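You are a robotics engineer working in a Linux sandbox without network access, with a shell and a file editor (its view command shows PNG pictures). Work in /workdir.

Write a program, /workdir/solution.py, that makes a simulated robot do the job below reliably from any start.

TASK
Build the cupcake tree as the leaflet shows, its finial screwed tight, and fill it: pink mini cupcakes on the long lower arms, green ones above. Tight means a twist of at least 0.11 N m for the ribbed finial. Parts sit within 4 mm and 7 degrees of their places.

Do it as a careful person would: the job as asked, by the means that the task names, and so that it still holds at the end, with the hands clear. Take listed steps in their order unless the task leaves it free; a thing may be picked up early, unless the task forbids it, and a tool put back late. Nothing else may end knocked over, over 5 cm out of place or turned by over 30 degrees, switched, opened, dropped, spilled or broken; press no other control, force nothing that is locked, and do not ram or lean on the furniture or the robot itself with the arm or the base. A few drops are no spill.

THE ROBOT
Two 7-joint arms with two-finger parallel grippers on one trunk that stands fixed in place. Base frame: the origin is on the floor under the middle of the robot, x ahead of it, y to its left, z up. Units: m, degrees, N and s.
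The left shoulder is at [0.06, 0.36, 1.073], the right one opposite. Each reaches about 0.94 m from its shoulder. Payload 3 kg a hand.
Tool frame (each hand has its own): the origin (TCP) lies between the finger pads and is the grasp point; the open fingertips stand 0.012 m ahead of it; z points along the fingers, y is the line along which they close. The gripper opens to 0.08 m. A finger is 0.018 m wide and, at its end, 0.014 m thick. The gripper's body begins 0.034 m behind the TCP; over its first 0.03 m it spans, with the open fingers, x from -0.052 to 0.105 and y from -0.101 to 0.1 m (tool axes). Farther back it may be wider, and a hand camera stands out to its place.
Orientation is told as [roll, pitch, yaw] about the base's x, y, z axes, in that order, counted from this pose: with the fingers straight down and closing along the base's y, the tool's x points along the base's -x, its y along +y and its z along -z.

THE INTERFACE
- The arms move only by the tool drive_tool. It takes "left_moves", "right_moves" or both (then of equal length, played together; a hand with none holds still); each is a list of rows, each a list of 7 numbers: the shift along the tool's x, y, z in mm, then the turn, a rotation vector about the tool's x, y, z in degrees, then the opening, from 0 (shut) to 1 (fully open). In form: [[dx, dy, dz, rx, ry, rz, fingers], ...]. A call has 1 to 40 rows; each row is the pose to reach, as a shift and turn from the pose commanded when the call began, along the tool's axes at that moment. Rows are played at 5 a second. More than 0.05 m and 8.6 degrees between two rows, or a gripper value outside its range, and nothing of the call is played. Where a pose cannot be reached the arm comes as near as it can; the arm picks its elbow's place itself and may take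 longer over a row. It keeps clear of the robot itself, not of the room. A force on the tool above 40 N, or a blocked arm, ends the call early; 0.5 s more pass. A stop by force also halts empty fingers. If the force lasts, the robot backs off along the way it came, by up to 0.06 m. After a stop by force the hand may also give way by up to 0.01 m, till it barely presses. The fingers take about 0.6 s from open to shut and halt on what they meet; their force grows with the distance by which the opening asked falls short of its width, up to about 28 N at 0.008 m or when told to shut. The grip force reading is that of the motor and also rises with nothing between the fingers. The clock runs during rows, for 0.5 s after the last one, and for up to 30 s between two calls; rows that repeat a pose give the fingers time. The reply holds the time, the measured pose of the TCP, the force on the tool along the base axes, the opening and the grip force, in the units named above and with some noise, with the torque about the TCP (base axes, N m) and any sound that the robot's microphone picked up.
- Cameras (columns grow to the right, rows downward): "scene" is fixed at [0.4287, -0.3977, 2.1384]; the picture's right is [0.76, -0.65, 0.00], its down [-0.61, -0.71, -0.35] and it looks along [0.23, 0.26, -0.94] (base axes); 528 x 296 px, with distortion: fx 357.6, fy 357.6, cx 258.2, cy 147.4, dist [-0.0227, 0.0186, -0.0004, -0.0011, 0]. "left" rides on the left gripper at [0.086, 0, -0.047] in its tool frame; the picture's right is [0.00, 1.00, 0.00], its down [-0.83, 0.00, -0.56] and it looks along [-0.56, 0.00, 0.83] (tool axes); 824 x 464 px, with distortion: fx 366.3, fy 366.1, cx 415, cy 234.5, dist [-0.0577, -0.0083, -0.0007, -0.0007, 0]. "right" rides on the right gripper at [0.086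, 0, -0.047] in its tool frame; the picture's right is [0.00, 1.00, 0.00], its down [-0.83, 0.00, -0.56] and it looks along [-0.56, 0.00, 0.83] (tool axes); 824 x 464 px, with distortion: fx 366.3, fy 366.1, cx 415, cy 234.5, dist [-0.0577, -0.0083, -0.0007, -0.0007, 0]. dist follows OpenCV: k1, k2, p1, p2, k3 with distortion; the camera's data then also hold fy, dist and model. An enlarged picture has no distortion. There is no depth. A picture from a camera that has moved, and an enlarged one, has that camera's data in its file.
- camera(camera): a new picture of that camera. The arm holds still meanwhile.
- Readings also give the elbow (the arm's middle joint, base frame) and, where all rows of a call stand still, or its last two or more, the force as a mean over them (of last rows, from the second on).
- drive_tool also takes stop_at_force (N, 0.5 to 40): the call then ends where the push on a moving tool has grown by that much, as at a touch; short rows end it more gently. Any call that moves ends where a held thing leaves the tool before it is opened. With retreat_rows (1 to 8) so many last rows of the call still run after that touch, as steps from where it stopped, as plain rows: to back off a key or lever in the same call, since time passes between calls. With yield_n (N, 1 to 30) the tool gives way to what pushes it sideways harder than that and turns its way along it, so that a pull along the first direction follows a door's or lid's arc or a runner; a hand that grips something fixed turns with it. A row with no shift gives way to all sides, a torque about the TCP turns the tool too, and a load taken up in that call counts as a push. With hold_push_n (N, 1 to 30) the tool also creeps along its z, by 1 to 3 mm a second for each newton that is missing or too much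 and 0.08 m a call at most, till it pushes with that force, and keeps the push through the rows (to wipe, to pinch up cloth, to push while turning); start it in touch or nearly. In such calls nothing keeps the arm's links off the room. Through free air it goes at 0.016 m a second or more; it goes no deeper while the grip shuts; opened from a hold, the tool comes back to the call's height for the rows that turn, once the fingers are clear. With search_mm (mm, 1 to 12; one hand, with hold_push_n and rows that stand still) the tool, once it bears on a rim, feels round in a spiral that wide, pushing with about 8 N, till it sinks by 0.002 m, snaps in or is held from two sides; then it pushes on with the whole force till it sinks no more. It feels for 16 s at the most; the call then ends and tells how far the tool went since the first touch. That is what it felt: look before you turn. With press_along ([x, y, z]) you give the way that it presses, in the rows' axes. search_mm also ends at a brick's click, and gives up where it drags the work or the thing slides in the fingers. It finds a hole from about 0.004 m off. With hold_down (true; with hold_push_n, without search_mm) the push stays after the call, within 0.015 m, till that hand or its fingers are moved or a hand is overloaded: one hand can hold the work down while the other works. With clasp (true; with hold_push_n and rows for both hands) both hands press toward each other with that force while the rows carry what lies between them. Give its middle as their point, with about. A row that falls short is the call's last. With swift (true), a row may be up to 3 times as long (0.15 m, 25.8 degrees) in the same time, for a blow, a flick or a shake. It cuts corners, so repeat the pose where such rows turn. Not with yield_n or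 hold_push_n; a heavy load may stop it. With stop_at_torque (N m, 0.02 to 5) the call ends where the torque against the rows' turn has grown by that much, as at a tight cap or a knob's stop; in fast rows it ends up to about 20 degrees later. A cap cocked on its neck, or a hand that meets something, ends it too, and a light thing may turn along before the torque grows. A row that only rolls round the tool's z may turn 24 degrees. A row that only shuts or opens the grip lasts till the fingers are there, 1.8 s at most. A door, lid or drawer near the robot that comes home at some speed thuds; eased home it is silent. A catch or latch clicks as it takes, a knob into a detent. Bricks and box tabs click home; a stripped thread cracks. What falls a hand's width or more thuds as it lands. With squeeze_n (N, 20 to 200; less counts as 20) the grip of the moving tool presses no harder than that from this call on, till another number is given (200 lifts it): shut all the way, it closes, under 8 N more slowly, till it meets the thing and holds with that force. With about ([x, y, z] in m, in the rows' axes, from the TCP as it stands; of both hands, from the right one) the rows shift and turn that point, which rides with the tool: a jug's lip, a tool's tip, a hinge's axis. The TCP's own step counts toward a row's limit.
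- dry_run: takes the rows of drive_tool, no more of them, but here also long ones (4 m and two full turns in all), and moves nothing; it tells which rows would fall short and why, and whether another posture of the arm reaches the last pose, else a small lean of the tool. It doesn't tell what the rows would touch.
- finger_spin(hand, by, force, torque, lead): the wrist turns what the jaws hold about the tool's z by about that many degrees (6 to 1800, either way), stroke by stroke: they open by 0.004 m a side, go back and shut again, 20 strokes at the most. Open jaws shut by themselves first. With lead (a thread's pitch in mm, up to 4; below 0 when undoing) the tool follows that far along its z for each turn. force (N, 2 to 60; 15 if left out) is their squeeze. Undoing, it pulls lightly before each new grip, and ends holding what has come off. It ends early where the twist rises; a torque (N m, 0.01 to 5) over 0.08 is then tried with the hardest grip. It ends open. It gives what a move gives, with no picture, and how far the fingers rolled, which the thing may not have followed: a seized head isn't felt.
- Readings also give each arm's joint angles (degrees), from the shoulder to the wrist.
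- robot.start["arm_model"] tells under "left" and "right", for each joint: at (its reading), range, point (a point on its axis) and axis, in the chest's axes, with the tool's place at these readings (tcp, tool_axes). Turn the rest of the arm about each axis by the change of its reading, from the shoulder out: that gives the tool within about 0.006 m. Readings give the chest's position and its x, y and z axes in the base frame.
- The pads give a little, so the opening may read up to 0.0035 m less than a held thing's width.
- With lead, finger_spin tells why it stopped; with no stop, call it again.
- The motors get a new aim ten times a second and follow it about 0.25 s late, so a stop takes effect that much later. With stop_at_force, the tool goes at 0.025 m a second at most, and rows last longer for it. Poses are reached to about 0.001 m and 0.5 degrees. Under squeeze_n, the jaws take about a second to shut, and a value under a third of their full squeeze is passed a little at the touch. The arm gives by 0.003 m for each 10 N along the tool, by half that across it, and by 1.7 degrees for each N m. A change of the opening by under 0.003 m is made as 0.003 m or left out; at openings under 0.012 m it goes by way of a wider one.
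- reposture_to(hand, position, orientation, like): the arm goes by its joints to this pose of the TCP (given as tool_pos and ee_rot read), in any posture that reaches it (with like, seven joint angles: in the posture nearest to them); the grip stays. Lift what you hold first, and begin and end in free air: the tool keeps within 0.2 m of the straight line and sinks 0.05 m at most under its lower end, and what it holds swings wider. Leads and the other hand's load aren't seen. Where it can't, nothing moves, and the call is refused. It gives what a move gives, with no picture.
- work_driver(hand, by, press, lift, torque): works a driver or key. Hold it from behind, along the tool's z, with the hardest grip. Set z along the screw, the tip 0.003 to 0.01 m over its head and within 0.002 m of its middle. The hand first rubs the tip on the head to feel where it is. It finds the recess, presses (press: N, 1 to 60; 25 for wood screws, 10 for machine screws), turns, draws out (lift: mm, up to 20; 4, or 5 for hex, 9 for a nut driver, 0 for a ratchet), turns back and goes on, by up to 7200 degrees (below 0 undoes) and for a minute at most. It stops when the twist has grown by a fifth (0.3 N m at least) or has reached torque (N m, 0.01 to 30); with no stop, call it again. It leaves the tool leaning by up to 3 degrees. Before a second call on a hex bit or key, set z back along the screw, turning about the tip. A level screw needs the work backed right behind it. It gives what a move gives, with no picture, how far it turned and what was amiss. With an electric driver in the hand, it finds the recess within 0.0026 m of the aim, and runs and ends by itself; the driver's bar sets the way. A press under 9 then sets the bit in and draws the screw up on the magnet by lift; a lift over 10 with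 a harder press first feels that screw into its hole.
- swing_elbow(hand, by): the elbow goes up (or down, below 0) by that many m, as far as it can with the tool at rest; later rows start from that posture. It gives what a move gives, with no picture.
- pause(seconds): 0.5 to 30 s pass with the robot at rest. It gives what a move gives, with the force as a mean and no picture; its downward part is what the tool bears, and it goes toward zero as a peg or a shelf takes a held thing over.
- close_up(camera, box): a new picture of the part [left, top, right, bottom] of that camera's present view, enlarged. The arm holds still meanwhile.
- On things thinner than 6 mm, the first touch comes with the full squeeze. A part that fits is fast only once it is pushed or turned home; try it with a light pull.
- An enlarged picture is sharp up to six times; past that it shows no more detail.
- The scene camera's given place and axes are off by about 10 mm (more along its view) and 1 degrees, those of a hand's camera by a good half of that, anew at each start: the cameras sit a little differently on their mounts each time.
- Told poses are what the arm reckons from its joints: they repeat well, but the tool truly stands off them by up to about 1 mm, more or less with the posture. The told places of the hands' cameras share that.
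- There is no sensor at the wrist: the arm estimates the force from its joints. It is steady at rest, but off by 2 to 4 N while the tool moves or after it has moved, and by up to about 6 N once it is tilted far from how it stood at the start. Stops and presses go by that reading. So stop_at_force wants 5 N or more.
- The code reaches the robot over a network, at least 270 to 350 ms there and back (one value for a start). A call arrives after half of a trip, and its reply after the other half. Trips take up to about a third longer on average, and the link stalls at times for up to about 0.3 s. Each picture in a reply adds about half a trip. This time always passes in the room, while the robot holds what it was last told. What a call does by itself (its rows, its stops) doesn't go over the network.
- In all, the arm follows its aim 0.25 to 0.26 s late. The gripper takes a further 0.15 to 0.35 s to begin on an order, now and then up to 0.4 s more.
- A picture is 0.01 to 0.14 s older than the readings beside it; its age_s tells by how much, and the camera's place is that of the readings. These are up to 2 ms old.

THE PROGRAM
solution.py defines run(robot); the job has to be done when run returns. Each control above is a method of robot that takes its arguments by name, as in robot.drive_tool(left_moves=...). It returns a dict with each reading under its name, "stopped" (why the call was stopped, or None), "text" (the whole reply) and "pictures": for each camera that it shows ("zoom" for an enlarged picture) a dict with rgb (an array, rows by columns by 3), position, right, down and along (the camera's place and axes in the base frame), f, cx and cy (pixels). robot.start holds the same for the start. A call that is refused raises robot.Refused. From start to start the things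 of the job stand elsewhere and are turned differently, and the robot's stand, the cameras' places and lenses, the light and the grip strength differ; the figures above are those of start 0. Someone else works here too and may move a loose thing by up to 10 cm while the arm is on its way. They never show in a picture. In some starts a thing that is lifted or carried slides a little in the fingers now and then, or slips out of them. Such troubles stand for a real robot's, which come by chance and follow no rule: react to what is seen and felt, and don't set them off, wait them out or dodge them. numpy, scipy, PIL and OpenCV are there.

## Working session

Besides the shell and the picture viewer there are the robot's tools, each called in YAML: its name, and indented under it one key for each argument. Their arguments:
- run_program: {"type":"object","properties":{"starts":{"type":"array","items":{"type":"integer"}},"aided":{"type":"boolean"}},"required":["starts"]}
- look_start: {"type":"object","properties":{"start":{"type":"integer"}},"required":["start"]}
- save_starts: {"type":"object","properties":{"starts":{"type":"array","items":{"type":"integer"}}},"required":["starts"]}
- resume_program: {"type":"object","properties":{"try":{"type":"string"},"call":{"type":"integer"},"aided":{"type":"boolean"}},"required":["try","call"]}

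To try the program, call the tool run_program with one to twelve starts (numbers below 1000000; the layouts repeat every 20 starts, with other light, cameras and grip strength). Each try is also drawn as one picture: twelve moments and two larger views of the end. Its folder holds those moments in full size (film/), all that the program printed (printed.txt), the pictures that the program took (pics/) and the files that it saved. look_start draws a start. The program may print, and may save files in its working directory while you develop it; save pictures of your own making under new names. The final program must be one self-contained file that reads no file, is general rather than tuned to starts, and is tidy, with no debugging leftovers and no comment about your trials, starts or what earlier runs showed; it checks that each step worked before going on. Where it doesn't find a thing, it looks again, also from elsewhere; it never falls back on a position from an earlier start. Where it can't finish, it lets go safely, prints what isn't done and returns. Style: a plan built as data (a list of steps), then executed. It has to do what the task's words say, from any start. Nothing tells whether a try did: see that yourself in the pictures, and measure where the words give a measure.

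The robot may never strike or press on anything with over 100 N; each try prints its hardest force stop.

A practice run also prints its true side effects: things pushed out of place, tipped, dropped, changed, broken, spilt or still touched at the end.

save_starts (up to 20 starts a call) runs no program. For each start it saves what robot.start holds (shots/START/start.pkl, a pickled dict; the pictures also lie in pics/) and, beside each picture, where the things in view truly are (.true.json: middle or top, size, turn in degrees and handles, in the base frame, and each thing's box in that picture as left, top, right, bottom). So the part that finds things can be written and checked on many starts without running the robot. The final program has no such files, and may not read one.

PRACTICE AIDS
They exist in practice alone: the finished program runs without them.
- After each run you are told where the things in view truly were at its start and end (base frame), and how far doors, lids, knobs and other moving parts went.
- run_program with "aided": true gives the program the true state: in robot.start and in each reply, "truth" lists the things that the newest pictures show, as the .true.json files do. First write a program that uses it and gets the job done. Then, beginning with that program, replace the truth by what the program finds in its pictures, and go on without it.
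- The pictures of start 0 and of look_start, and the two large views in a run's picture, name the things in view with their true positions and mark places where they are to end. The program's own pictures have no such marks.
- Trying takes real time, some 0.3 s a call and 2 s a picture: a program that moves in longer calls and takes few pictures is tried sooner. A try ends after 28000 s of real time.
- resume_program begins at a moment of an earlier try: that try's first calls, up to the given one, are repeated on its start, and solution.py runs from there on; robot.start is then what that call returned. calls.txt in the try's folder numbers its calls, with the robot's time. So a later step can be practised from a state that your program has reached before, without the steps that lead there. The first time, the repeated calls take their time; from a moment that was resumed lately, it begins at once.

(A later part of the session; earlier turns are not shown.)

```bash
cd /workdir; cat src/c_hand* src/d_room*
```

```text
# ---------------------------------------------------------------- the hands

TOOL = np.diag([-1.0, 1, -1, 1])
CAMERA = frame(-0.0857, 0, 0.0476, pitch=-34.21) @ np.diag([1.0, 1, -1, 1])[:, [1, 0, 2, 3]]
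FULL_OPENING, JAW_STEP, ROWS_PER_CALL = 0.08, 0.0028, 21
WRIST_HEIGHT, WRIST_OFFSET, WRIST_WIDTH, WRIST_RADIUS, STRETCH = 0.207, 0.088, 0.075, 0.055, 0.719
ROLL_MIDDLE, ROLL_RANGE, INWARD_LEAN, STRAIGHT_ELBOW = -45, 156, 38, 27
LIGHT_SQUEEZE = 0.25  # between the grip force of empty jaws and that of a pinch
FELT_HOME = 0.0025    # how near its goal a touch must be


class Hand:
    def __init__(self, robot, side):
        self.robot, self.side, self.readings = robot, side, robot.start
        self.sign = 1 if side == "left" else -1
        self.shoulder = np.array(robot.start["chest position"]) + (0.06, 0.36 * self.sign, 0)
        self.home = frame(*self.shoulder + (0.36, 0.09 * self.sign, 0))
        self.optics = robot.start["pictures"][side]
        self.aim = told_pose(self.optics) @ inv(CAMERA)
        self.bias = self.aim[:3, 3] - self.reading("tool_pos")
        self.opening = min(FULL_OPENING, self.width)
        self.fix = np.eye(4)  # from the camera's told pose to its true one
        self.white = white_of(self.optics)
        self.load = None      # the part between the jaws
        self.grip = None      # the hand's pose in that part's frame
        self.source = None    # the hand's pose when it took the part

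    def reading(self, name):
        return np.array(self.readings[f"{self.side}_{name}"])

    @property
    def width(self):
        return float(self.reading("gripper_width"))

    @property
    def pose(self):
        pose = frame(*self.reading("tool_pos") + self.bias)
        pose[:3, :3] = Rotation.from_euler("xyz", self.reading("ee_rot"), degrees=True).as_matrix()
        return pose

    def bearing(self, poses):
        return np.arctan2(poses[..., 1, 3] - self.shoulder[1], poses[..., 0, 3] - self.shoulder[0]) / DEGREE

    def roll(self, poses):
        """The last joint's angle from the middle of its range."""
        return wrapped(self.sign * (heading(poses) - self.bearing(poses)) - ROLL_MIDDLE)

    def wrist(self, poses):
        """The wrist's middle, and the direction along its axle to the side where the forearm joins it."""
        axis = poses[..., :3, 2]
        top = poses[..., :3, 3] + WRIST_HEIGHT * axis
        outward = (top - self.shoulder) * (1, 1, 0)
        outward = unit(outward - axis * (outward * axis).sum(-1, keepdims=True))
        return top - WRIST_OFFSET * outward, self.sign * np.cross(outward, axis)

    def stretch_left(self, poses):
        return STRETCH - norm(self.wrist(poses)[0] - self.shoulder, axis=-1)

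    def wrist_gap(self, poses, cloud):
        middle, along = self.wrist(poses)
        return cKDTree(cloud).query([middle, middle + WRIST_WIDTH * along])[0].min(0) - WRIST_RADIUS

    def reach(self, poses):
        """How far the arm is from its limits; a degree of the wrist counts as a millimetre."""
        inward = unit((self.shoulder - poses[..., :3, 3]) * (1, 1, 0))
        lean = np.arcsin((inward * poses[..., :3, 2]).sum(-1)) / DEGREE
        angle_left = np.minimum(ROLL_RANGE - abs(self.roll(poses)), INWARD_LEAN - lean)
        return np.minimum(self.stretch_left(poses), angle_left * MM)

    def drawn_in(self, pose, slack):
        """The pose, moved toward the shoulder if it leaves the arm less slack than that."""
        inward = unit((self.shoulder - pose[:3, 3]) * (1, 1, 0))
        return frame(*inward * max(0.0, 1.1 * (slack - self.stretch_left(pose)))) @ pose

    def bend_elbow(self):
        """Rows cannot draw back an arm whose elbow has gone through straight, so it goes by its joints."""
        joints = self.reading("joint angles")
        if joints[3] < STRAIGHT_ELBOW:
            joints[3] = 2 * STRAIGHT_ELBOW
            place = self.drawn_in(self.pose, 0.025)[:3, 3] - self.bias
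            self.readings = self.robot.reposture_to(hand=self.side, position=place.tolist(), like=joints.tolist(),
                                                    orientation=self.reading("ee_rot").tolist())
            self.aim = self.pose

    def glide(self, start, end, stride):
        """The poses of a straight move that turns the way that the wrist can."""
        turn = self.sign * (self.roll(end) - self.roll(start)) + self.bearing(end) - self.bearing(start)
        shift = end[:3, 3] - start[:3, 3]
        lean, last_lean = (step_of(inv(upright(pose)) @ pose) for pose in (start, end))
        count = int(max(norm(shift) / stride, np.hypot(turn, norm(last_lean - lean) / DEGREE) / 7.8)) + 1
        return [frame(*start[:3, 3] + share * shift, heading(start) + share * turn)
                @ motion(lean + share * (last_lean - lean)) for share in np.arange(1, count + 1) / count]

    def drive(self, poses, **options):
        """Plays the poses as rows, and tells why the arm stopped early if it did."""
        for first in range(0, len(poses), ROWS_PER_CALL):
            batch = [self.drawn_in(pose, 0.0015) for pose in poses[first:first + ROWS_PER_CALL]]
            rows = [[*step_of(TOOL @ inv(self.aim) @ pose @ TOOL) / spread(1, 1, 1, 1, 1, 1),
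                     self.opening / FULL_OPENING] for pose in batch]
            self.readings = self.robot.drive_tool(**{self.side + "_moves": np.array(rows).tolist()}, **options)
            if self.readings["stopped"]:
                self.aim = self.pose
                return self.readings["stopped"]
            self.aim = batch[-1]
        return None

    def follow(self, poses):
        stopped = self.drive(poses)
        if stopped or gap(self.pose, poses[-1]) > 0.012:
            self.aim = self.pose
            raise Trouble(f"the {self.side} hand did not get where it should: {stopped or 'out of reach'}")

    def go(self, pose, stride=0.02):
        self.follow(self.glide(self.aim, pose, stride))

    def settle(self, pose):
        """Goes to a pose close by, and takes out the error with which the arm follows."""
        for _ in range(3):
            self.aim = self.pose
            self.go(pose)
            if norm(self.pose[:2, 3] - pose[:2, 3]) < 0.5 * MM:
                break

    def feel(self, pose, force):
        """Moves slowly toward the pose, and tells whether it met something."""
        stopped = self.drive(self.glide(self.aim, pose, 0.02), stop_at_force=force)
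        if stopped and "left the tool" in stopped:
            raise Trouble(f"the {self.side} hand lost what it held")
        return bool(stopped)

    def approach(self, pose, force):
        """Feels its way to the pose, and tells whether it got there.

        The force is only estimated, so a stop counts when it comes twice at one place.
        """
        left = np.inf
        while self.feel(pose, force):
            before, left = left, gap(self.pose, pose)
            if not FELT_HOME < left < before - 2 * MM:
                return left <= FELT_HOME
        return True

    def set_jaws(self, width, rows=3):
        self.opening = width
        self.drive([self.aim] * rows)

    def pinch(self, width):
        """Closes lightly on a soft part.

        Jaws that halt short of the opening asked go on to squeeze hard. So they close to just clear of the
        part, and are then asked for a little less than their shortest step, which takes them past their aim.
        """
        self.set_jaws(width + JAW_STEP, rows=1)
        for share in (0.83, 0.92):
            if self.width > width + JAW_STEP / 2:
                self.set_jaws(self.width - share * JAW_STEP, rows=1)
        self.opening = self.width + 0.5 * MM

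    def holds_load(self):
        if not self.load.kind.soft:
            return self.width > self.load.kind.width / 2
        return np.mean([self.robot.pause(seconds=0.5)[f"{self.side}_gripper_force"] for _ in range(6)]) > LIGHT_SQUEEZE

    def tighten(self):
        """Screws for some turns, and tells whether the twist rose to the finial's torque."""
        self.readings = self.robot.finger_spin(hand=self.side, by=1800, force=20, torque=FINIAL_TORQUE,
                                               lead=THREAD_PITCH_MM)
        self.aim, self.opening = self.pose, self.width
        return "rose to the torque" in self.readings["text"]

    def view(self):
        return View(self.robot.camera(camera=self.side)["pictures"][self.side], self.fix, self.white)

    def close_up(self, point, radius):
        lens = Lens(self.optics, self.pose @ CAMERA @ self.fix)
        share = max(1 / 6, 2 * radius * lens.scale(point) / lens.size[1])
        if share > 0.8:
            return self.view()
        half = share * lens.size / 2
        middle = np.clip(lens.project(point), half, lens.size - half)
        box = np.round(np.r_[middle - half, middle + half]).astype(int).tolist()
        return View(self.robot.close_up(camera=self.side, box=box)["pictures"]["zoom"], self.fix, self.white)


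# ---------------------------------------------------------------- room to move

# The hand as boxes in mm, from (x, |y|, z) to (x, |y|, z); the fingers' y counts from their pads.
BODY = np.array([[(-28, -103, 34), (28, 103, 150)], [(28, -20, 45), (54, 20, 90)],
                 [(-118, -20, 44), (-28, 20, 90)]]) * MM
NECK_RADIUS, NECK_START = 0.046, 0.09
FINGERS = np.array([[(-9, 0, -10), (9, 14, 12)], [(-11, 6, 15), (11, 27, 34)]]) * MM
BODY_CORNERS = np.vstack([block(*box.T) for box in BODY])
FINGERTIPS = block((-9, 9), (-20, 20), [-12]) * MM
FINGER_ALLOWANCE = 0.008  # the fingers may pass up to this much closer than the body
HOLDER_HEIGHT = 0.035     # of the racks and blocks on the mat
TIGHT, AMPLE = 0.004, 0.014
SEEN_HOME, SEEN_LEVEL = 0.006, 7 * DEGREE  # how near its seat a part must be seen
# Where the foot may go: the grid's spacing, how far, by which turns, and how reluctantly
SITE_SEARCHES = [(0.011, 0.046, range(-24, 25, 4), 0), (0.018, 0.15, range(-30, 30, 6), 2.5)]


def clearance(poses, opening, cloud, floor):
    """For each pose of a hand, its gap to the cloud of points and to the holders on the mat."""
    gaps = carried(poses, BODY_CORNERS)[..., 2].min(-1) - floor - HOLDER_HEIGHT
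    low, high = poses[:, :3, 3].min(0), poses[:, :3, 3].max(0)
    cloud = cloud[((cloud > low - (0.16, 0.16, 0.035)) & (cloud < high + (0.16, 0.16, 1))).all(1)]
    if len(cloud):
        local = ((cloud - poses[:, None, :3, 3]) @ poses[:, :3, :3]).astype(np.float32).T
        local[1] = abs(local[1])
        beside, below = np.hypot(local[0], local[1]) - NECK_RADIUS, NECK_START - local[2]
        gaps = np.minimum(gaps, np.where(below > 0, np.hypot(np.maximum(beside, 0), below), beside).min(0))
        for boxes, allowance in ((BODY, 0), (FINGERS + (0, opening / 2, 0), FINGER_ALLOWANCE)):
            for first, last in boxes.astype(np.float32)[..., None, None]:
                beyond = np.maximum(first - local, local - last)
                distance = (np.sqrt((np.maximum(beyond, 0) ** 2).sum(0)) + np.minimum(beyond.max(0), 0)).min(0)
                gaps = np.minimum(gaps, distance + np.clip(3 * distance, 0, allowance))
    return gaps


class Move(NamedTuple):
    margin: float
    hand: Hand
    part: Part
    seat: int
    turn: np.ndarray  # to the like-shaped pose of the part that goes onto the seat
    grip: np.ndarray  # the hand's pose in that frame


class Room:
    """The mat's height and the parts, as far as they are known."""

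    def __init__(self, floor=None, parts=()):
        self.floor, self.parts = floor, list(parts)
        self.holders = np.zeros((0, 3))

    def cloud(self, without=None):
        return np.vstack([self.holders] + [part.points for part in self.parts if part is not without])

    def with_rack(self, kit):
        """The room for work close over the bare mat, in which the rack counts as the arms that it held."""
        low = Room(self.floor - HOLDER_HEIGHT + 0.005, self.parts + kit.loose(LONG_ARM) + kit.loose(SHORT_ARM))
        low.holders = self.holders
        return low

    def open_spots(self, kit, part):
        """Places on the mat where the part could be put down, the best first."""
        marks = np.array([other.mark[:2] for other in kit.parts])
        spots = block(*(np.arange(first, last, 0.025) for first, last in zip(marks.min(0), marks.max(0))), [self.floor])
        openness = cKDTree(self.with_rack(kit).cloud(part)[:, :2]).query(spots[:, :2])[0]
        costs = 0.15 * norm(spots - part.mark, axis=1) + abs(spots) @ (0.2, 0.05, 0) - np.minimum(openness, 0.11)
        order = np.argsort(costs)
        return spots[order[openness[order] > 0.048][:24]]

    def loose(self, kind):
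        return [part for part in self.parts if part.kind is kind and not part.seat]

    def placed(self, name):
        return sorted((part for part in self.parts if part.seat and part.seat[0] == name), key=lambda part: part.seat)

    def seats(self, step):
        """The step's seats, each as its base and its pose."""
        return [(base, base.pose @ seat) for base in self.placed(step.base) for seat in step.seats]

    def empty_seats(self, step):
        taken = [part.seat[1] for part in self.placed(step.name)]
        return [number for number in range(len(self.seats(step))) if number not in taken]

    def perched(self, step):
        """The loose parts that lie on the step's empty seats, each with the seat's number."""
        return [(part, number) for part in self.loose(step.kind) for number in self.empty_seats(step)
                if norm(part.mark - carried(self.seats(step)[number][1], step.kind.mark)) < 0.025]

    def note_seated(self, step):
        """Counts the parts that were last seen in their seats as placed. One that sits askew stays loose."""
        for part, number in self.perched(step):
            off = part.pose - self.seats(step)[number][1]
            if norm(carried(off, step.kind.mark)) < SEEN_HOME and norm(off[:3, 2]) < SEEN_LEVEL:
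                part.seat = step.name, number

    def after(self, step):
        """The room as it will be after that step."""
        moved = self.loose(step.kind)[:len(self.seats(step))]
        return Room(self.floor, [part for part in self.parts if part not in moved]
                    + [Part(step.kind, pose, (step.name, number)) for number, (_, pose) in enumerate(self.seats(step))])

    def after_move(self, step, move):
        return Room(self.floor, [part for part in self.parts if part is not move.part]
                    + [Part(step.kind, self.seats(step)[move.seat][1], (step.name, move.seat))])

    def margin(self, hand, poses, without=None):
        cloud = self.cloud(without)
        return np.min([hand.reach(poses), hand.wrist_gap(poses, cloud),
                       clearance(poses, hand.opening, cloud, self.floor)], axis=0)

    def route(self, hand, end):
        """The rows of the best way there: straight, or else up, across and down."""
        cloud, start = self.cloud(hand.load), hand.aim
        nearby = cKDTree(cloud) if hand.load else None
        bends = [upright(pose) if tilt(pose) > TOPPLED else pose for pose in (start, end)]
        options = [[start, end]] + [
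            [start, *(hand.drawn_in(raised(pose, height - pose[2, 3]), 0.008) for pose in bends), end]
            for height in max(start[2, 3], end[2, 3]) + np.arange(0, 0.22, 0.03)]
        rated = []
        for corners in options:
            poses = np.array([start] + [pose for leg in zip(corners, corners[1:]) for pose in hand.glide(*leg, 0.015)])
            gaps = np.min([hand.reach(poses) + AMPLE, hand.wrist_gap(poses, cloud),
                           clearance(poses, hand.opening, cloud, self.floor or 0)], axis=0)
            if hand.load:
                points = carried(poses @ inv(hand.grip), hand.load.kind.hull)
                gaps = np.minimum(gaps, nearby.query(points, distance_upper_bound=0.03)[0].min(1) - 0.003)
            if gaps.min() >= min(0.001, gaps[0] - 0.002):
                rated.append((len(poses) + np.exp((0.016 - gaps) / 0.0025).sum(), corners))
        if not rated:
            raise Trouble(f"there is no free way for the {hand.side} hand")
        _, corners = min(rated, key=lambda rating: rating[0])
        stride = 0.035 if hand.load else 0.045
        return [pose for leg in zip(corners, corners[1:]) for pose in (*hand.glide(*leg, stride), leg[1])]

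    def viewpoints(self, hand, part, yaw):
        """Poses on several sides from which the hand sees the part well, the best first."""
        cloud, rated = self.cloud(part) - part.mark, []
        stands = [(pitch, ahead, height) for pitch in (0, -12, -24)
                  for ahead, height in ((0, 0.06), (0.01, 0.09), (0.03, 0.12), (0.05, 0.16), (0.08, 0.22))]
        for turn in (0, 25, -25, 50, -50, 90, -90, 135, -135, 180):
            poses = np.array([frame(*part.mark, yaw + turn, pitch) @ frame(-ahead, 0, height)
                              for pitch, ahead, height in stands])
            sights = unit((poses @ CAMERA)[:, :3, 3] - part.mark)
            along = sights @ cloud.T
            hidden = ((along > 0.015) & ((cloud ** 2).sum(1) - along ** 2 < 0.025 ** 2)).sum(1)
            costs = np.array(stands) @ (-0.004, 0, 1) + 0.001 * abs(turn) + 0.002 * hidden
            costs[self.margin(hand, poses) < 0.01] = np.inf
            rated.append((costs.min(), poses[costs.argmin()]))
        return [pose for cost, pose in sorted(rated, key=lambda rating: rating[0]) if cost < np.inf]


class Ways:
    """The ways in which the hands can bring these parts to the empty seats of a step."""

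    def __init__(self, room, hands, step, parts, grips, known_gaps=None):
        kind, cloud = step.kind, room.cloud()
        self.hands, self.parts, self.kind, self.grips = hands, parts, kind, grips
        self.seats = {number: room.seats(step)[number][1] for number in room.empty_seats(step)}
        self.leans = np.arcsin(grips[:, 2, 0]) / DEGREE
        self.picks, self.places, self.gaps = {}, {}, known_gaps or {}
        for part in parts:
            stages = raised(part.pose @ grips, np.linspace(0, kind.hover, 3))
            gaps = [clearance(poses, kind.opening, cloud, room.floor) for poses in stages]
            steepness = 0.0002 * np.maximum(tilt(stages[0]) - 16, 0)
            for hand in hands:
                margins = np.min([*gaps, *hand.reach(stages), hand.wrist_gap(stages[0], cloud)], axis=0)
                self.picks[part, hand] = np.minimum(margins, AMPLE) - steepness
        for number, seat in self.seats.items():
            top = max(step.depth + APPROACH, step.stop + kind.hover)
            stages = raised(seat @ grips, np.linspace(step.stop, top, 3))
            if number not in self.gaps:
                filled = np.r_[cloud, carried(raised(seat, step.stop), kind.hull)]
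                self.gaps[number] = [clearance(poses, kind.opening, filled, room.floor) for poses in stages]
            for hand in hands:
                margins = np.min([*self.gaps[number], *hand.reach(stages)], axis=0)
                self.places[number, hand] = np.minimum(margins, AMPLE) - 0.0001 * abs(self.leans)

    def best(self, part, number):
        grips = self.grips
        turns = heading(grips)[:, None] - heading(grips)
        unlike = abs(wrapped(turns, self.kind.symmetry)) + abs(self.leans[:, None] - self.leans) > 0.1
        moves = []
        for hand in self.hands:
            before, after = (hand.roll(pose @ grips) for pose in (part.pose, self.seats[number]))
            margins = np.minimum(self.picks[part, hand][:, None], self.places[number, hand])
            margins -= unlike + 5e-6 * (abs(before[:, None] - after) + 2 * abs(after))
            pick, place = np.unravel_index(margins.argmax(), margins.shape)
            moves.append(Move(margins.max(), hand, part, number, frame(yaw=turns[pick, place]), grips[place]))
        return max(moves, key=lambda move: move.margin)

    def share_out(self):
        """A move from the kit for each seat, the tightest first."""
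        loose = [part for part in self.parts if not part.seat]
        table = {(part, number): self.best(part, number) for part in loose for number in self.seats}
        plans = [sorted((table[pair] for pair in zip(order, self.seats)), key=lambda move: move.margin)
                 for order in permutations(loose, len(self.seats))]
        return max(plans, key=lambda plan: [round(move.margin, 4) for move in plan])


def next_move(room, hands, step, grips):
    """The move to make next. It must not block those that follow.

    A cupcake that no hand can take straight to its seat is handed on by way of another seat.
    """
    def later(move):
        then = room.after_move(step, move)
        return [other.margin for other in Ways(then, hands, step, then.loose(step.kind), grips).share_out()]

    placed = room.placed(step.name) if step.kind.soft else []
    ways = Ways(room, hands, step, room.loose(step.kind) + placed, grips)
    if room.perched(step):
        return ways.best(*room.perched(step)[0])
    plan = ways.share_out()
    if not step.kind.soft:
        return max(plan, key=lambda move: min([move.margin] + later(move)))
    if plan[-1].margin > TIGHT:
        return next(move for move in plan if move.margin > TIGHT)
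    relays = [ways.best(part, plan[0].seat) for part in placed]
    return max(plan[-1:] + relays,
               key=lambda move: min(move.margin, max(later(move))) - MM if move.part.seat else move.margin)


def plan_righting(room, kit, hands, part):
    """The hand, the grip and the free site on the mat for standing up a part, if there is room.

    The hand leans one way to take the part and the other way to put it down.
    """
    kind, low, spots = part.kind, room.with_rack(kit), room.open_spots(kit, part)
    around, middle = cKDTree(low.cloud(part)[:, :2]), frame(x=-kind.mark[0] / 2)

    def ease(hand, poses, steep):
        margins = np.min([low.margin(hand, raised(poses, height), part) for height in (0, kind.hover)], axis=0)
        on_mat = carried(poses, FINGERTIPS)[..., 2].min(-1) < room.floor + 0.5 * MM
        return np.minimum(margins, AMPLE) - 0.0002 * np.maximum(tilt(poses) - steep, 0) - on_mat

    level = np.arctan2(-part.pose[2, 1], -part.pose[2, 0]) / DEGREE  # the spin with which the jaws are level
    spins = (level, level + 15, level - 15) if kind.rolls else (90, -90)
    for spin, tipped in product(spins, kind.righting.tilts if len(spots) else []):
        options, attitude = [], frame(pitch=tipped) @ frame(yaw=-spin) @ middle
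        height = 0.002 - carried(attitude, kind.hull)[:, 2].min()
        for hand in hands:
            hand.opening = kind.opening
            sites = np.array([frame(*spot + height * UP, hand.bearing(frame(*spot)) + aside) @ attitude
                              for spot in spots for aside in (60, -60, 90, -90, 120, -120, 30, -30, 0)])
            costs = 1e-5 * np.arange(len(sites)) + (around.query(carried(sites, kind.hull)[..., :2])[0].min(1) < 0.02)
            for turn, lean in product((0, 180), range(-10, 51, 6)):
                grip = frame(*kind.righting.point, spin, -lean - tipped) @ frame(z=kind.righting.setback, yaw=turn)
                taking, = ease(hand, part.pose @ grip[None], steep=25)
                if taking > 0:
                    scores = np.minimum(taking, ease(hand, sites @ grip, steep=40)) - costs
                    options.append((scores.max(), hand, grip, sites[scores.argmax()]))
        if any(score > 0 for score, *_ in options):
            return max(options, key=lambda option: option[0])[1:]
    return None


def choose_site(room, hands, foot):
    """Rehearses the plan with the foot shifted and turned a little, for the most room in all its steps.

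    Gives the like-shaped pose of the foot from which the tree counts, and that pose at the best site.
    """
    known_gaps = {}

    def crowding(site, total, bound):
        rooms = [Room(room.floor, [part for part in room.parts if part is not foot] + [Part(FOOT, site, ("foot", 0))])]
        for step in PLAN[1:-1]:
            rooms.append(rooms[-1].after(step))
        for step, then in reversed(list(zip(PLAN[1:], rooms))):
            parts = [] if step.kind.soft else then.loose(step.kind)
            ways = Ways(then, hands, step, parts, step.kind.grips, known_gaps.get(step.name))
            known_gaps[step.name] = ways.gaps
            margins = ([move.margin for move in ways.share_out()] if parts else
                       [max(ways.places[number, hand].max() for hand in hands) for number in ways.seats])
            total += np.exp(-np.array(margins) / 0.003).sum()
            if total > bound:
                break
        return total

    neighbours = cKDTree(room.cloud(foot)[:, :2])
    best = np.inf, None, None
    for spacing, radius, turns, penalty in SITE_SEARCHES:
        for shift in sorted(block(*[np.arange(-8, 9) * spacing] * 2, [0]), key=norm):
            cost = penalty + norm(shift)
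            if norm(shift) > radius or (shift.any() and neighbours.query((foot.mark + shift)[:2])[0] < 0.09):
                continue
            for count, turn in product((0, 60), turns):
                if cost < best[0]:
                    start = foot.pose @ frame(yaw=count)
                    site = frame(*shift) @ start @ frame(yaw=turn)
                    best = min(best, (crowding(site, cost, best[0]), start, site), key=lambda option: option[0])
    return best[1:]
```

```bash
cd /workdir; cat src/e_job*
```

```text
# ---------------------------------------------------------------- the job

LOOKOUTS = [(0.66, 0.22, 1.05), (0.7, 0.34, 1.05), (0.72, 0.15, 1.06), (0.56, 0.3, 1.08)]  # x, |y|, z
LOOKOUT_PITCH = 12
TABLE_HEIGHT, TABLE_SPAN = 0.78, 0.15  # where the mat is looked for
# The hand's yaw and pitch, and where it has the target: ahead, aside and below
CALIBRATION_VIEWS = [(0, 0, 0.04, 0, 0.16), (0, 18, 0, 0, 0.09), (55, 0, 0.02, 0.04, 0.1), (0, -12, 0.03, -0.04, 0.09),
                     (-60, -8, -0.02, 0, 0.07), (-115, 8, 0.02, 0, 0.08), (-170, 0, -0.03, 0, 0.12)]
PART_SPANS = [spread(3, 3, 1, 1, 1, 4), spread(7, 7, 2, 1, 1, 8)]
GRIP_SPANS = [spread(0.6, 1, 5, 0.5, 6, 0.5), spread(4, 1, 8, 0.5, 10, 0.5), spread(10, 1, 14, 2, 25, 3)]
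# Where a part is tried next if it does not go in: mm, mm and degrees from its seat
TRIES = [(0, 0, 0), (0, 0, 0), (1.4, 0, 3), (-1.4, 0, -3), (0, 1.4, -3), (0, -1.4, 3)]
SLIDE = 0.008  # how far a part may slide between the fingers without its showing
HOLDER_DEPTH = 0.03
SETBACKS_IN_A_ROW, MOVES_PER_STEP = 5, 12


class Job:
    def __init__(self, robot):
        self.hands = [Hand(robot, side) for side in ("left", "right")]
        self.room = Room()
        self.kit = None  # the room as it was first seen
        self.views = []  # of the last survey

    # -- moving

    def travel(self, hand, pose):
        if gap(hand.aim, pose) > MM:
            hand.follow(self.room.route(hand, pose))

    def make_way(self, hand):
        for other in self.hands:
            if other is not hand:
                self.travel(other, other.home)

    def nearest_hand(self, point):
        hand = min(self.hands, key=lambda hand: norm(hand.shoulder - point))
        self.make_way(hand)
        return hand

    # -- looking

    def survey(self, floor_span=MM):
        """Finds the loose parts anew, from one place after another until the whole kit is accounted for."""
        found, views = [part for part in self.room.parts if part.seat], []
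        for x, y, z in LOOKOUTS:
            for hand in sorted(self.hands, key=lambda hand: hand.sign * hand.aim[1, 3]):
                hand.opening = FULL_OPENING
                self.travel(hand, frame(x, y * hand.sign, z, pitch=LOOKOUT_PITCH))
                views.append(hand.view())
            if self.room.floor is None:
                fits = [fit for view in views[-2:] for fit in view.search(HUB, 2, TABLE_HEIGHT, TABLE_SPAN)]
                floors = [fit.pose[2, 3] for fit in fits if fit.edges > 0.7]
                if not floors:
                    continue
                self.room.floor = np.median(floors)
            if self.kit:
                found += [part for part in self.room.parts
                          if part not in found and any(view.shows(part) for view in views[-2:])]
            found += take_stock(views[-2:], self.room.floor, floor_span, found)
            if len(found) == sum(KIT.values()):
                break
        self.room.parts, self.views = found, views

    def calibrate(self, hand, target):
        """Finds how the hand's camera sits, from views of one part. Gives the mat's height as it saw it."""
        self.make_way(hand)
        sightings, misfit = [], np.inf
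        for yaw, pitch, ahead, aside, height in CALIBRATION_VIEWS:
            poses = raised(frame(*target.mark, yaw * hand.sign, pitch) @ frame(-ahead, -aside, height),
                           np.arange(0, 0.05, 0.01))
            poses = poses[self.room.margin(hand, poses) > 0.01]
            if not len(poses):
                continue
            self.travel(hand, poses[0])
            slack = 14 if len(sightings) < 3 else 7
            view = hand.close_up(target.mark, target.kind.size + slack * MM)
            fit = view.locate(target.kind, target.pose, spread(slack, slack, slack, 1.5, 1.5, 6))
            if fit.good:
                sightings.append((view.told, inv(view.pose) @ fit.pose))
                hand.fix, target.pose, misfit = adjust_camera(sightings, target)
        if len(sightings) < 5 or misfit > 0.5 * MM:
            hand.fix = np.eye(4)
            raise Trouble(f"the {hand.side} camera's views of a {target.kind.name} do not agree")
        return target.mark[2] - target.kind.mark[2] - target.kind.rest

    def measure(self, hand, part, yaw=None, spans=PART_SPANS):
        """Refines a part's pose: from where the hand is, or else from the side that the yaw gives."""
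        kind = part.kind
        viewpoints = self.room.viewpoints(hand, part, heading(hand.aim) if yaw is None else yaw)
        for pose in ([hand.aim] if yaw is None else []) + viewpoints[:2]:
            self.travel(hand, pose)
            for _ in range(2):
                attempts = [(part.pose, span) for span in spans] + ([] if part.seat else kind.upsets(part.pose))
                radius = max(kind.size, kind.mark[0] if part.lies else 0) + 0.004
                fit = hand.close_up(part.mark, radius).best_fit(kind, attempts, floor=self.room.floor)
                if not fit.good:
                    break
                before, part.pose = part.mark, kind.squared(fit.pose)
                if norm(part.mark - before) < 0.005:
                    return
        if not part.seat:
            self.room.parts.remove(part)
        raise Missing(part)

    def check(self, hand, part):
        """Makes sure, from where the hand is, that a part has not been moved."""
        fit = hand.view().locate(part.kind, part.pose, PART_SPANS[-1])
        if not fit.good or norm(carried(fit.pose, part.kind.mark) - part.mark) > SEEN_HOME:
            raise Missing(part)

    def check_neighbours(self, hand, part):
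        """Makes sure that no cupcake has been put down beside the part."""
        view = hand.view()
        for kind in (PINK, GREEN):
            for fit in view.search(kind, 1, self.room.floor, MM, self.room.parts):
                stray = Part(kind, fit.pose)
                if norm(stray.mark - part.mark) < 0.1 and not any(map(stray.overlaps, self.room.parts)):
                    self.room.parts.append(stray)
                    raise Trouble(f"a {kind.name} has been moved")

    def confirm(self, part):
        """Takes a close look at a loose part that may be there, and counts it in if it is."""
        hand = self.nearest_hand(part.mark)
        self.room.parts = [other for other in self.room.parts if other is not part] + [part]
        with suppress(Missing):
            self.measure(hand, part, hand.bearing(part.pose))

    def look_for(self, step):
        """Looks for parts that have got astray: where they were seen, on the empty seats, then lying on the table."""
        kind, room = step.kind, self.room
        for part in room.loose(kind):
            if all(norm(part.mark - stocked.mark) > SEEN_HOME for stocked in self.kit.loose(kind)):
                self.confirm(part)
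        if not step.screw:
            for number in set(room.empty_seats(step)) - {number for _, number in room.perched(step)}:
                if lacking(kind, room.parts):
                    self.confirm(Part(kind, room.seats(step)[number][1]))
            room.note_seated(step)
        if kind.tilts and lacking(kind, room.parts):
            for part in find_fallen(self.views, kind, room.floor, room.parts):
                self.confirm(part)

    def measure_grip(self, hand, least_slide=0.0):
        """Finds how the load sits between the jaws."""
        kind = hand.load.kind
        view = hand.close_up(carried(hand.pose @ inv(hand.grip), kind.mark), kind.size + 0.008)
        pose = view.told @ inv(CAMERA)
        attempts = [(pose @ inv(hand.grip), span) for span in GRIP_SPANS]
        fit = view.best_fit(kind.gripped(hand.grip), attempts, pose, lead=0.25)
        if not fit.good:
            raise Trouble(f"the {kind.name} does not sit in the {hand.side} hand as it should")
        if gap(pose, fit.pose @ hand.grip) > least_slide:
            hand.grip = inv(fit.pose) @ pose

    # -- handling

    def pick(self, hand, part, grip, lift):
        """Picks the part up, unless a close look shows that another grip should be chosen."""
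        kind, expected = part.kind, part.pose
        hand.opening = kind.opening
        self.travel(hand, raised(part.pose @ grip, kind.hover))
        self.measure(hand, part)
        self.check_neighbours(hand, part)
        if gap(expected, part.pose) > 0.008 and self.room.margin(hand, part.pose @ grip[None])[0] < TIGHT:
            return False
        over = raised(part.pose @ grip, kind.hover)
        if gap(hand.aim, over) > 0.012:
            self.travel(hand, over)
        hand.settle(raised(over, -0.015))
        if not hand.approach(part.pose @ grip, force=6 if kind.soft else 8):
            hand.go(over)
            raise Trouble(f"the {hand.side} hand met something over the {kind.name}")
        if kind.soft:
            hand.pinch(kind.width)
        else:
            hand.set_jaws(0.0)
        hand.load, hand.grip, hand.source, part.seat = part, inv(part.pose) @ hand.pose, hand.pose, None
        if abs(hand.width - kind.width) > 0.003:
            self.release(hand)
            raise Trouble(f"the {hand.side} hand did not get hold of the {kind.name}")
        hand.go(raised(hand.aim, lift), stride=0.012)
        return True

    def release(self, hand, back=0.0):
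        kind, hand.load = hand.load.kind, None
        hand.set_jaws(kind.opening)
        if back:
            hand.go(hand.aim @ frame(z=back))
        hand.go(hand.drawn_in(raised(hand.aim, kind.hover), -0.005))

    def lower(self, hand, seat, depth, stop):
        """Feels the load down along the seat's axis, and tells whether it got there."""
        def height():
            return (inv(seat) @ hand.pose @ inv(hand.grip))[2, 3]

        soft = hand.load.kind.soft
        goal = stop if stop or soft else -SLIDE
        for force in (6, 9, 12):
            before = height()
            touched = hand.feel(hand.aim @ inv(hand.grip) @ frame(z=goal - before) @ hand.grip, force)
            if height() < stop + FELT_HOME:
                return touched or goal == stop
            if soft or height() > min(before - MM, depth - 0.002):
                break
        return goal != stop and height() < SLIDE

    def carry(self, hand, seat, depth, stop):
        """Brings the load over a seat, if the hand has room there as it now holds the load."""
        poses = seat @ raised(hand.grip, np.array([stop, depth + APPROACH]))
        if self.room.margin(hand, poses, hand.load).min() < -0.006:
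            raise Trouble(f"the {hand.load.kind.name} has slid too far in the {hand.side} hand")
        if gap(hand.aim, poses[-1]) > 0.008:
            self.travel(hand, poses[-1])

    def insert(self, hand, seat, depth, stop=0.0):
        """Brings the load into a seat. Where it catches, it is lifted and tried a little aside."""
        self.carry(hand, seat, depth, stop)
        for x, y, yaw in TRIES:
            self.measure_grip(hand)
            self.carry(hand, seat, depth, stop)
            aim = seat @ frame(x * MM, y * MM, 0, yaw)
            hand.settle(aim @ frame(z=depth + 0.004) @ hand.grip)
            if self.lower(hand, aim, depth, stop):
                return
            hand.go(aim @ frame(z=depth + APPROACH) @ hand.grip)
        raise Trouble(f"the {hand.load.kind.name} does not go in")

    def grip_for_shift(self, hand, part, site, grips):
        hand.opening = part.kind.opening
        margins = np.min([self.room.margin(hand, pose @ raised(grips, height), part)
                          for pose in (part.pose, site) for height in (0, part.kind.hover)], axis=0)
        preference = abs(wrapped(heading(site @ grips) - hand.bearing(site))) + 100 * abs(grips[:, 2, 0])
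        best = np.argmax(np.minimum(margins, 0.03) - 2e-5 * preference)
        if margins[best] < 0:
            raise Trouble(f"no hand has room to move the {part.kind.name}")
        return grips[best]

    def shift(self, part, spot):
        """Stands a round part on another spot of the mat."""
        site = frame(*spot[:2], self.room.floor, heading(part.pose))
        hand = self.nearest_hand(part.mark)
        if self.pick(hand, part, self.grip_for_shift(hand, part, site, part.kind.more_grips), part.kind.hover):
            self.insert(hand, site, HOLDER_DEPTH)
            part.pose = site
            self.release(hand)

    def make_room(self, part):
        """Moves away the nearest cupcake that stands close to the part, and tells whether there was one."""
        for other in sorted(self.room.parts, key=lambda other: norm(other.mark - part.mark))[1:]:
            if other.kind.soft and not other.seat and not other.lies and norm(other.mark - part.mark) < 0.07:
                self.shift(other, self.room.open_spots(self.kit, other)[0])
                return True
        return False

    def stand_up(self, part):
        kind, plan = part.kind, plan_righting(self.room, self.kit, self.hands, part)
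        if not plan:
            if self.make_room(part):
                return
            raise Trouble(f"no hand has room to stand up the {kind.name}")
        hand, grip, site = plan
        self.make_way(hand)
        if self.pick(hand, part, grip, kind.hover):
            self.travel(hand, raised(site @ hand.grip, kind.hover))
            hand.approach(site @ hand.grip, force=6)
            part.pose = site if tilt(site) > TOPPLED else kind.stood(site, self.room.floor)
            self.release(hand, back=0.02)
            self.measure(hand, part, hand.bearing(site))

    def empty_hands(self):
        """Puts back what a hand still holds."""
        for hand in self.hands:
            hand.bend_elbow()
            if hand.load and hand.holds_load():
                try:
                    self.insert(hand, hand.load.pose, HOLDER_DEPTH)
                except Trouble:
                    self.travel(hand, raised(hand.source, hand.load.kind.hover))
                    hand.approach(hand.source, force=6)
            if hand.load:
                self.release(hand)

    # -- steps

    def prepare(self):
        self.room = Room()
        self.survey(floor_span=0.01)
        floors = []
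        for hand in self.hands:
            targets = self.room.loose(HUB) + self.room.loose(LONG_ARM)
            if not targets:
                raise Trouble("the kit is not to be seen")
            x, y, z = LOOKOUTS[0]
            floors.append(self.calibrate(hand, min(targets, key=lambda part: norm(part.mark - (x, y * hand.sign, z)))))
        self.room.floor = np.mean(floors)

    def note_kit(self):
        unseen = [kind.name for kind in KIT if lacking(kind, self.room.parts)]
        if unseen:
            raise Trouble("not to be found: " + ", ".join(unseen))
        self.kit = Room(self.room.floor, map(copy, self.room.parts))
        self.room.holders = np.vstack([carried(part.pose, ring(*part.kind.holder, 24) * MM)
                                       for part in self.room.parts if part.kind.holder])

    def place_foot(self, step):
        foot, = self.room.loose(FOOT)
        hand = self.nearest_hand(foot.mark)
        self.measure(hand, foot, hand.bearing(foot.pose), spans=())
        foot.pose, site = choose_site(self.room, self.hands, foot)
        if self.pick(hand, foot, self.grip_for_shift(hand, foot, site, FOOT.grips), lift=0.015):
            hand.go(raised(site @ hand.grip, 0.015), stride=0.012)
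            foot.pose = site
            hand.go(site @ hand.grip, stride=0.005)
            self.release(hand)
            self.measure(hand, foot)
            foot.seat = step.name, 0

    def place_next(self, step):
        kind = step.kind
        for part in self.room.loose(kind):
            if part.lies:
                return self.stand_up(part)
        move = next_move(self.room, self.hands, step, kind.grips)
        if move.margin < MM and self.make_room(move.part):
            return None
        if move.margin < MM and kind.more_grips is not None:
            if step.screw:
                return self.shift(move.part, self.kit.loose(kind)[0].mark)
            move = max(move, next_move(self.room, self.hands, step, kind.more_grips), key=lambda move: move.margin)
        margin, hand, part, number, turn, grip = move
        if margin < -0.003:
            raise Trouble(f"no hand has room to place a {kind.name}")
        part.pose = part.pose @ turn
        self.make_way(hand)
        base, seat = self.room.seats(step)[number]
        hand.opening = kind.opening
        if not self.room.perched(step):
            self.measure(hand, base, heading(seat @ grip))
            _, seat = self.room.seats(step)[number]
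        if not self.pick(hand, part, grip, kind.hover):
            return None
        self.measure_grip(hand, least_slide=0.005)
        if base.kind is FOOT:
            self.carry(hand, seat, step.depth, step.stop)
            self.check(hand, base)
        self.insert(hand, seat, step.depth, step.stop)
        tight = not step.screw or any(hand.tighten() for _ in range(5))
        part.pose = seat
        self.release(hand)
        if not tight:
            raise Trouble(f"the {kind.name} does not get tight")
        self.measure(hand, part)
        return self.room.note_seated(step)

    def to_do(self, step):
        return len(self.room.empty_seats(step)) if step.base else 1 - len(self.room.placed(step.name))

    def do(self, step):
        if self.to_do(step):
            self.look_for(step)
        if len(self.room.loose(step.kind)) < self.to_do(step):
            raise Trouble(f"a {step.kind.name} is not to be found")
        for _ in range(MOVES_PER_STEP):
            if not self.to_do(step):
                return
            (self.place_next if step.base else self.place_foot)(step)
        raise Trouble(f"a {step.kind.name} does not stay in its place")

    def work(self):
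        self.empty_hands()
        if not self.kit:
            self.prepare()
        self.survey()
        if not self.kit:
            self.note_kit()
        for step in PLAN:
            self.do(step)

    def progress(self):
        return sum(bool(part.seat) for part in self.room.parts)

    def finish(self):
        self.empty_hands()
        for hand in self.hands:
            self.travel(hand, hand.home)


def run(robot):
    job = Job(robot)
    setbacks = []  # how far the job had got at each
    while setbacks.count(job.progress()) < SETBACKS_IN_A_ROW:
        try:
            job.work()
            break
        except Exception as trouble:  # whatever it was, the work begins anew with empty hands and a fresh look
            print("Setback:", trouble)
            if isinstance(trouble, Missing) and trouble.part.kind is FOOT:
                trouble.part.seat = None
            setbacks.append(job.progress())
    try:
        job.finish()
    except Exception as trouble:
        print("The hands could not be drawn back:", trouble)
    undone = list(dropwhile(lambda step: not job.to_do(step), PLAN))
    print("Not done: " + ", ".join(step.name for step in undone) if undone else "The tree is built and filled.")
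```

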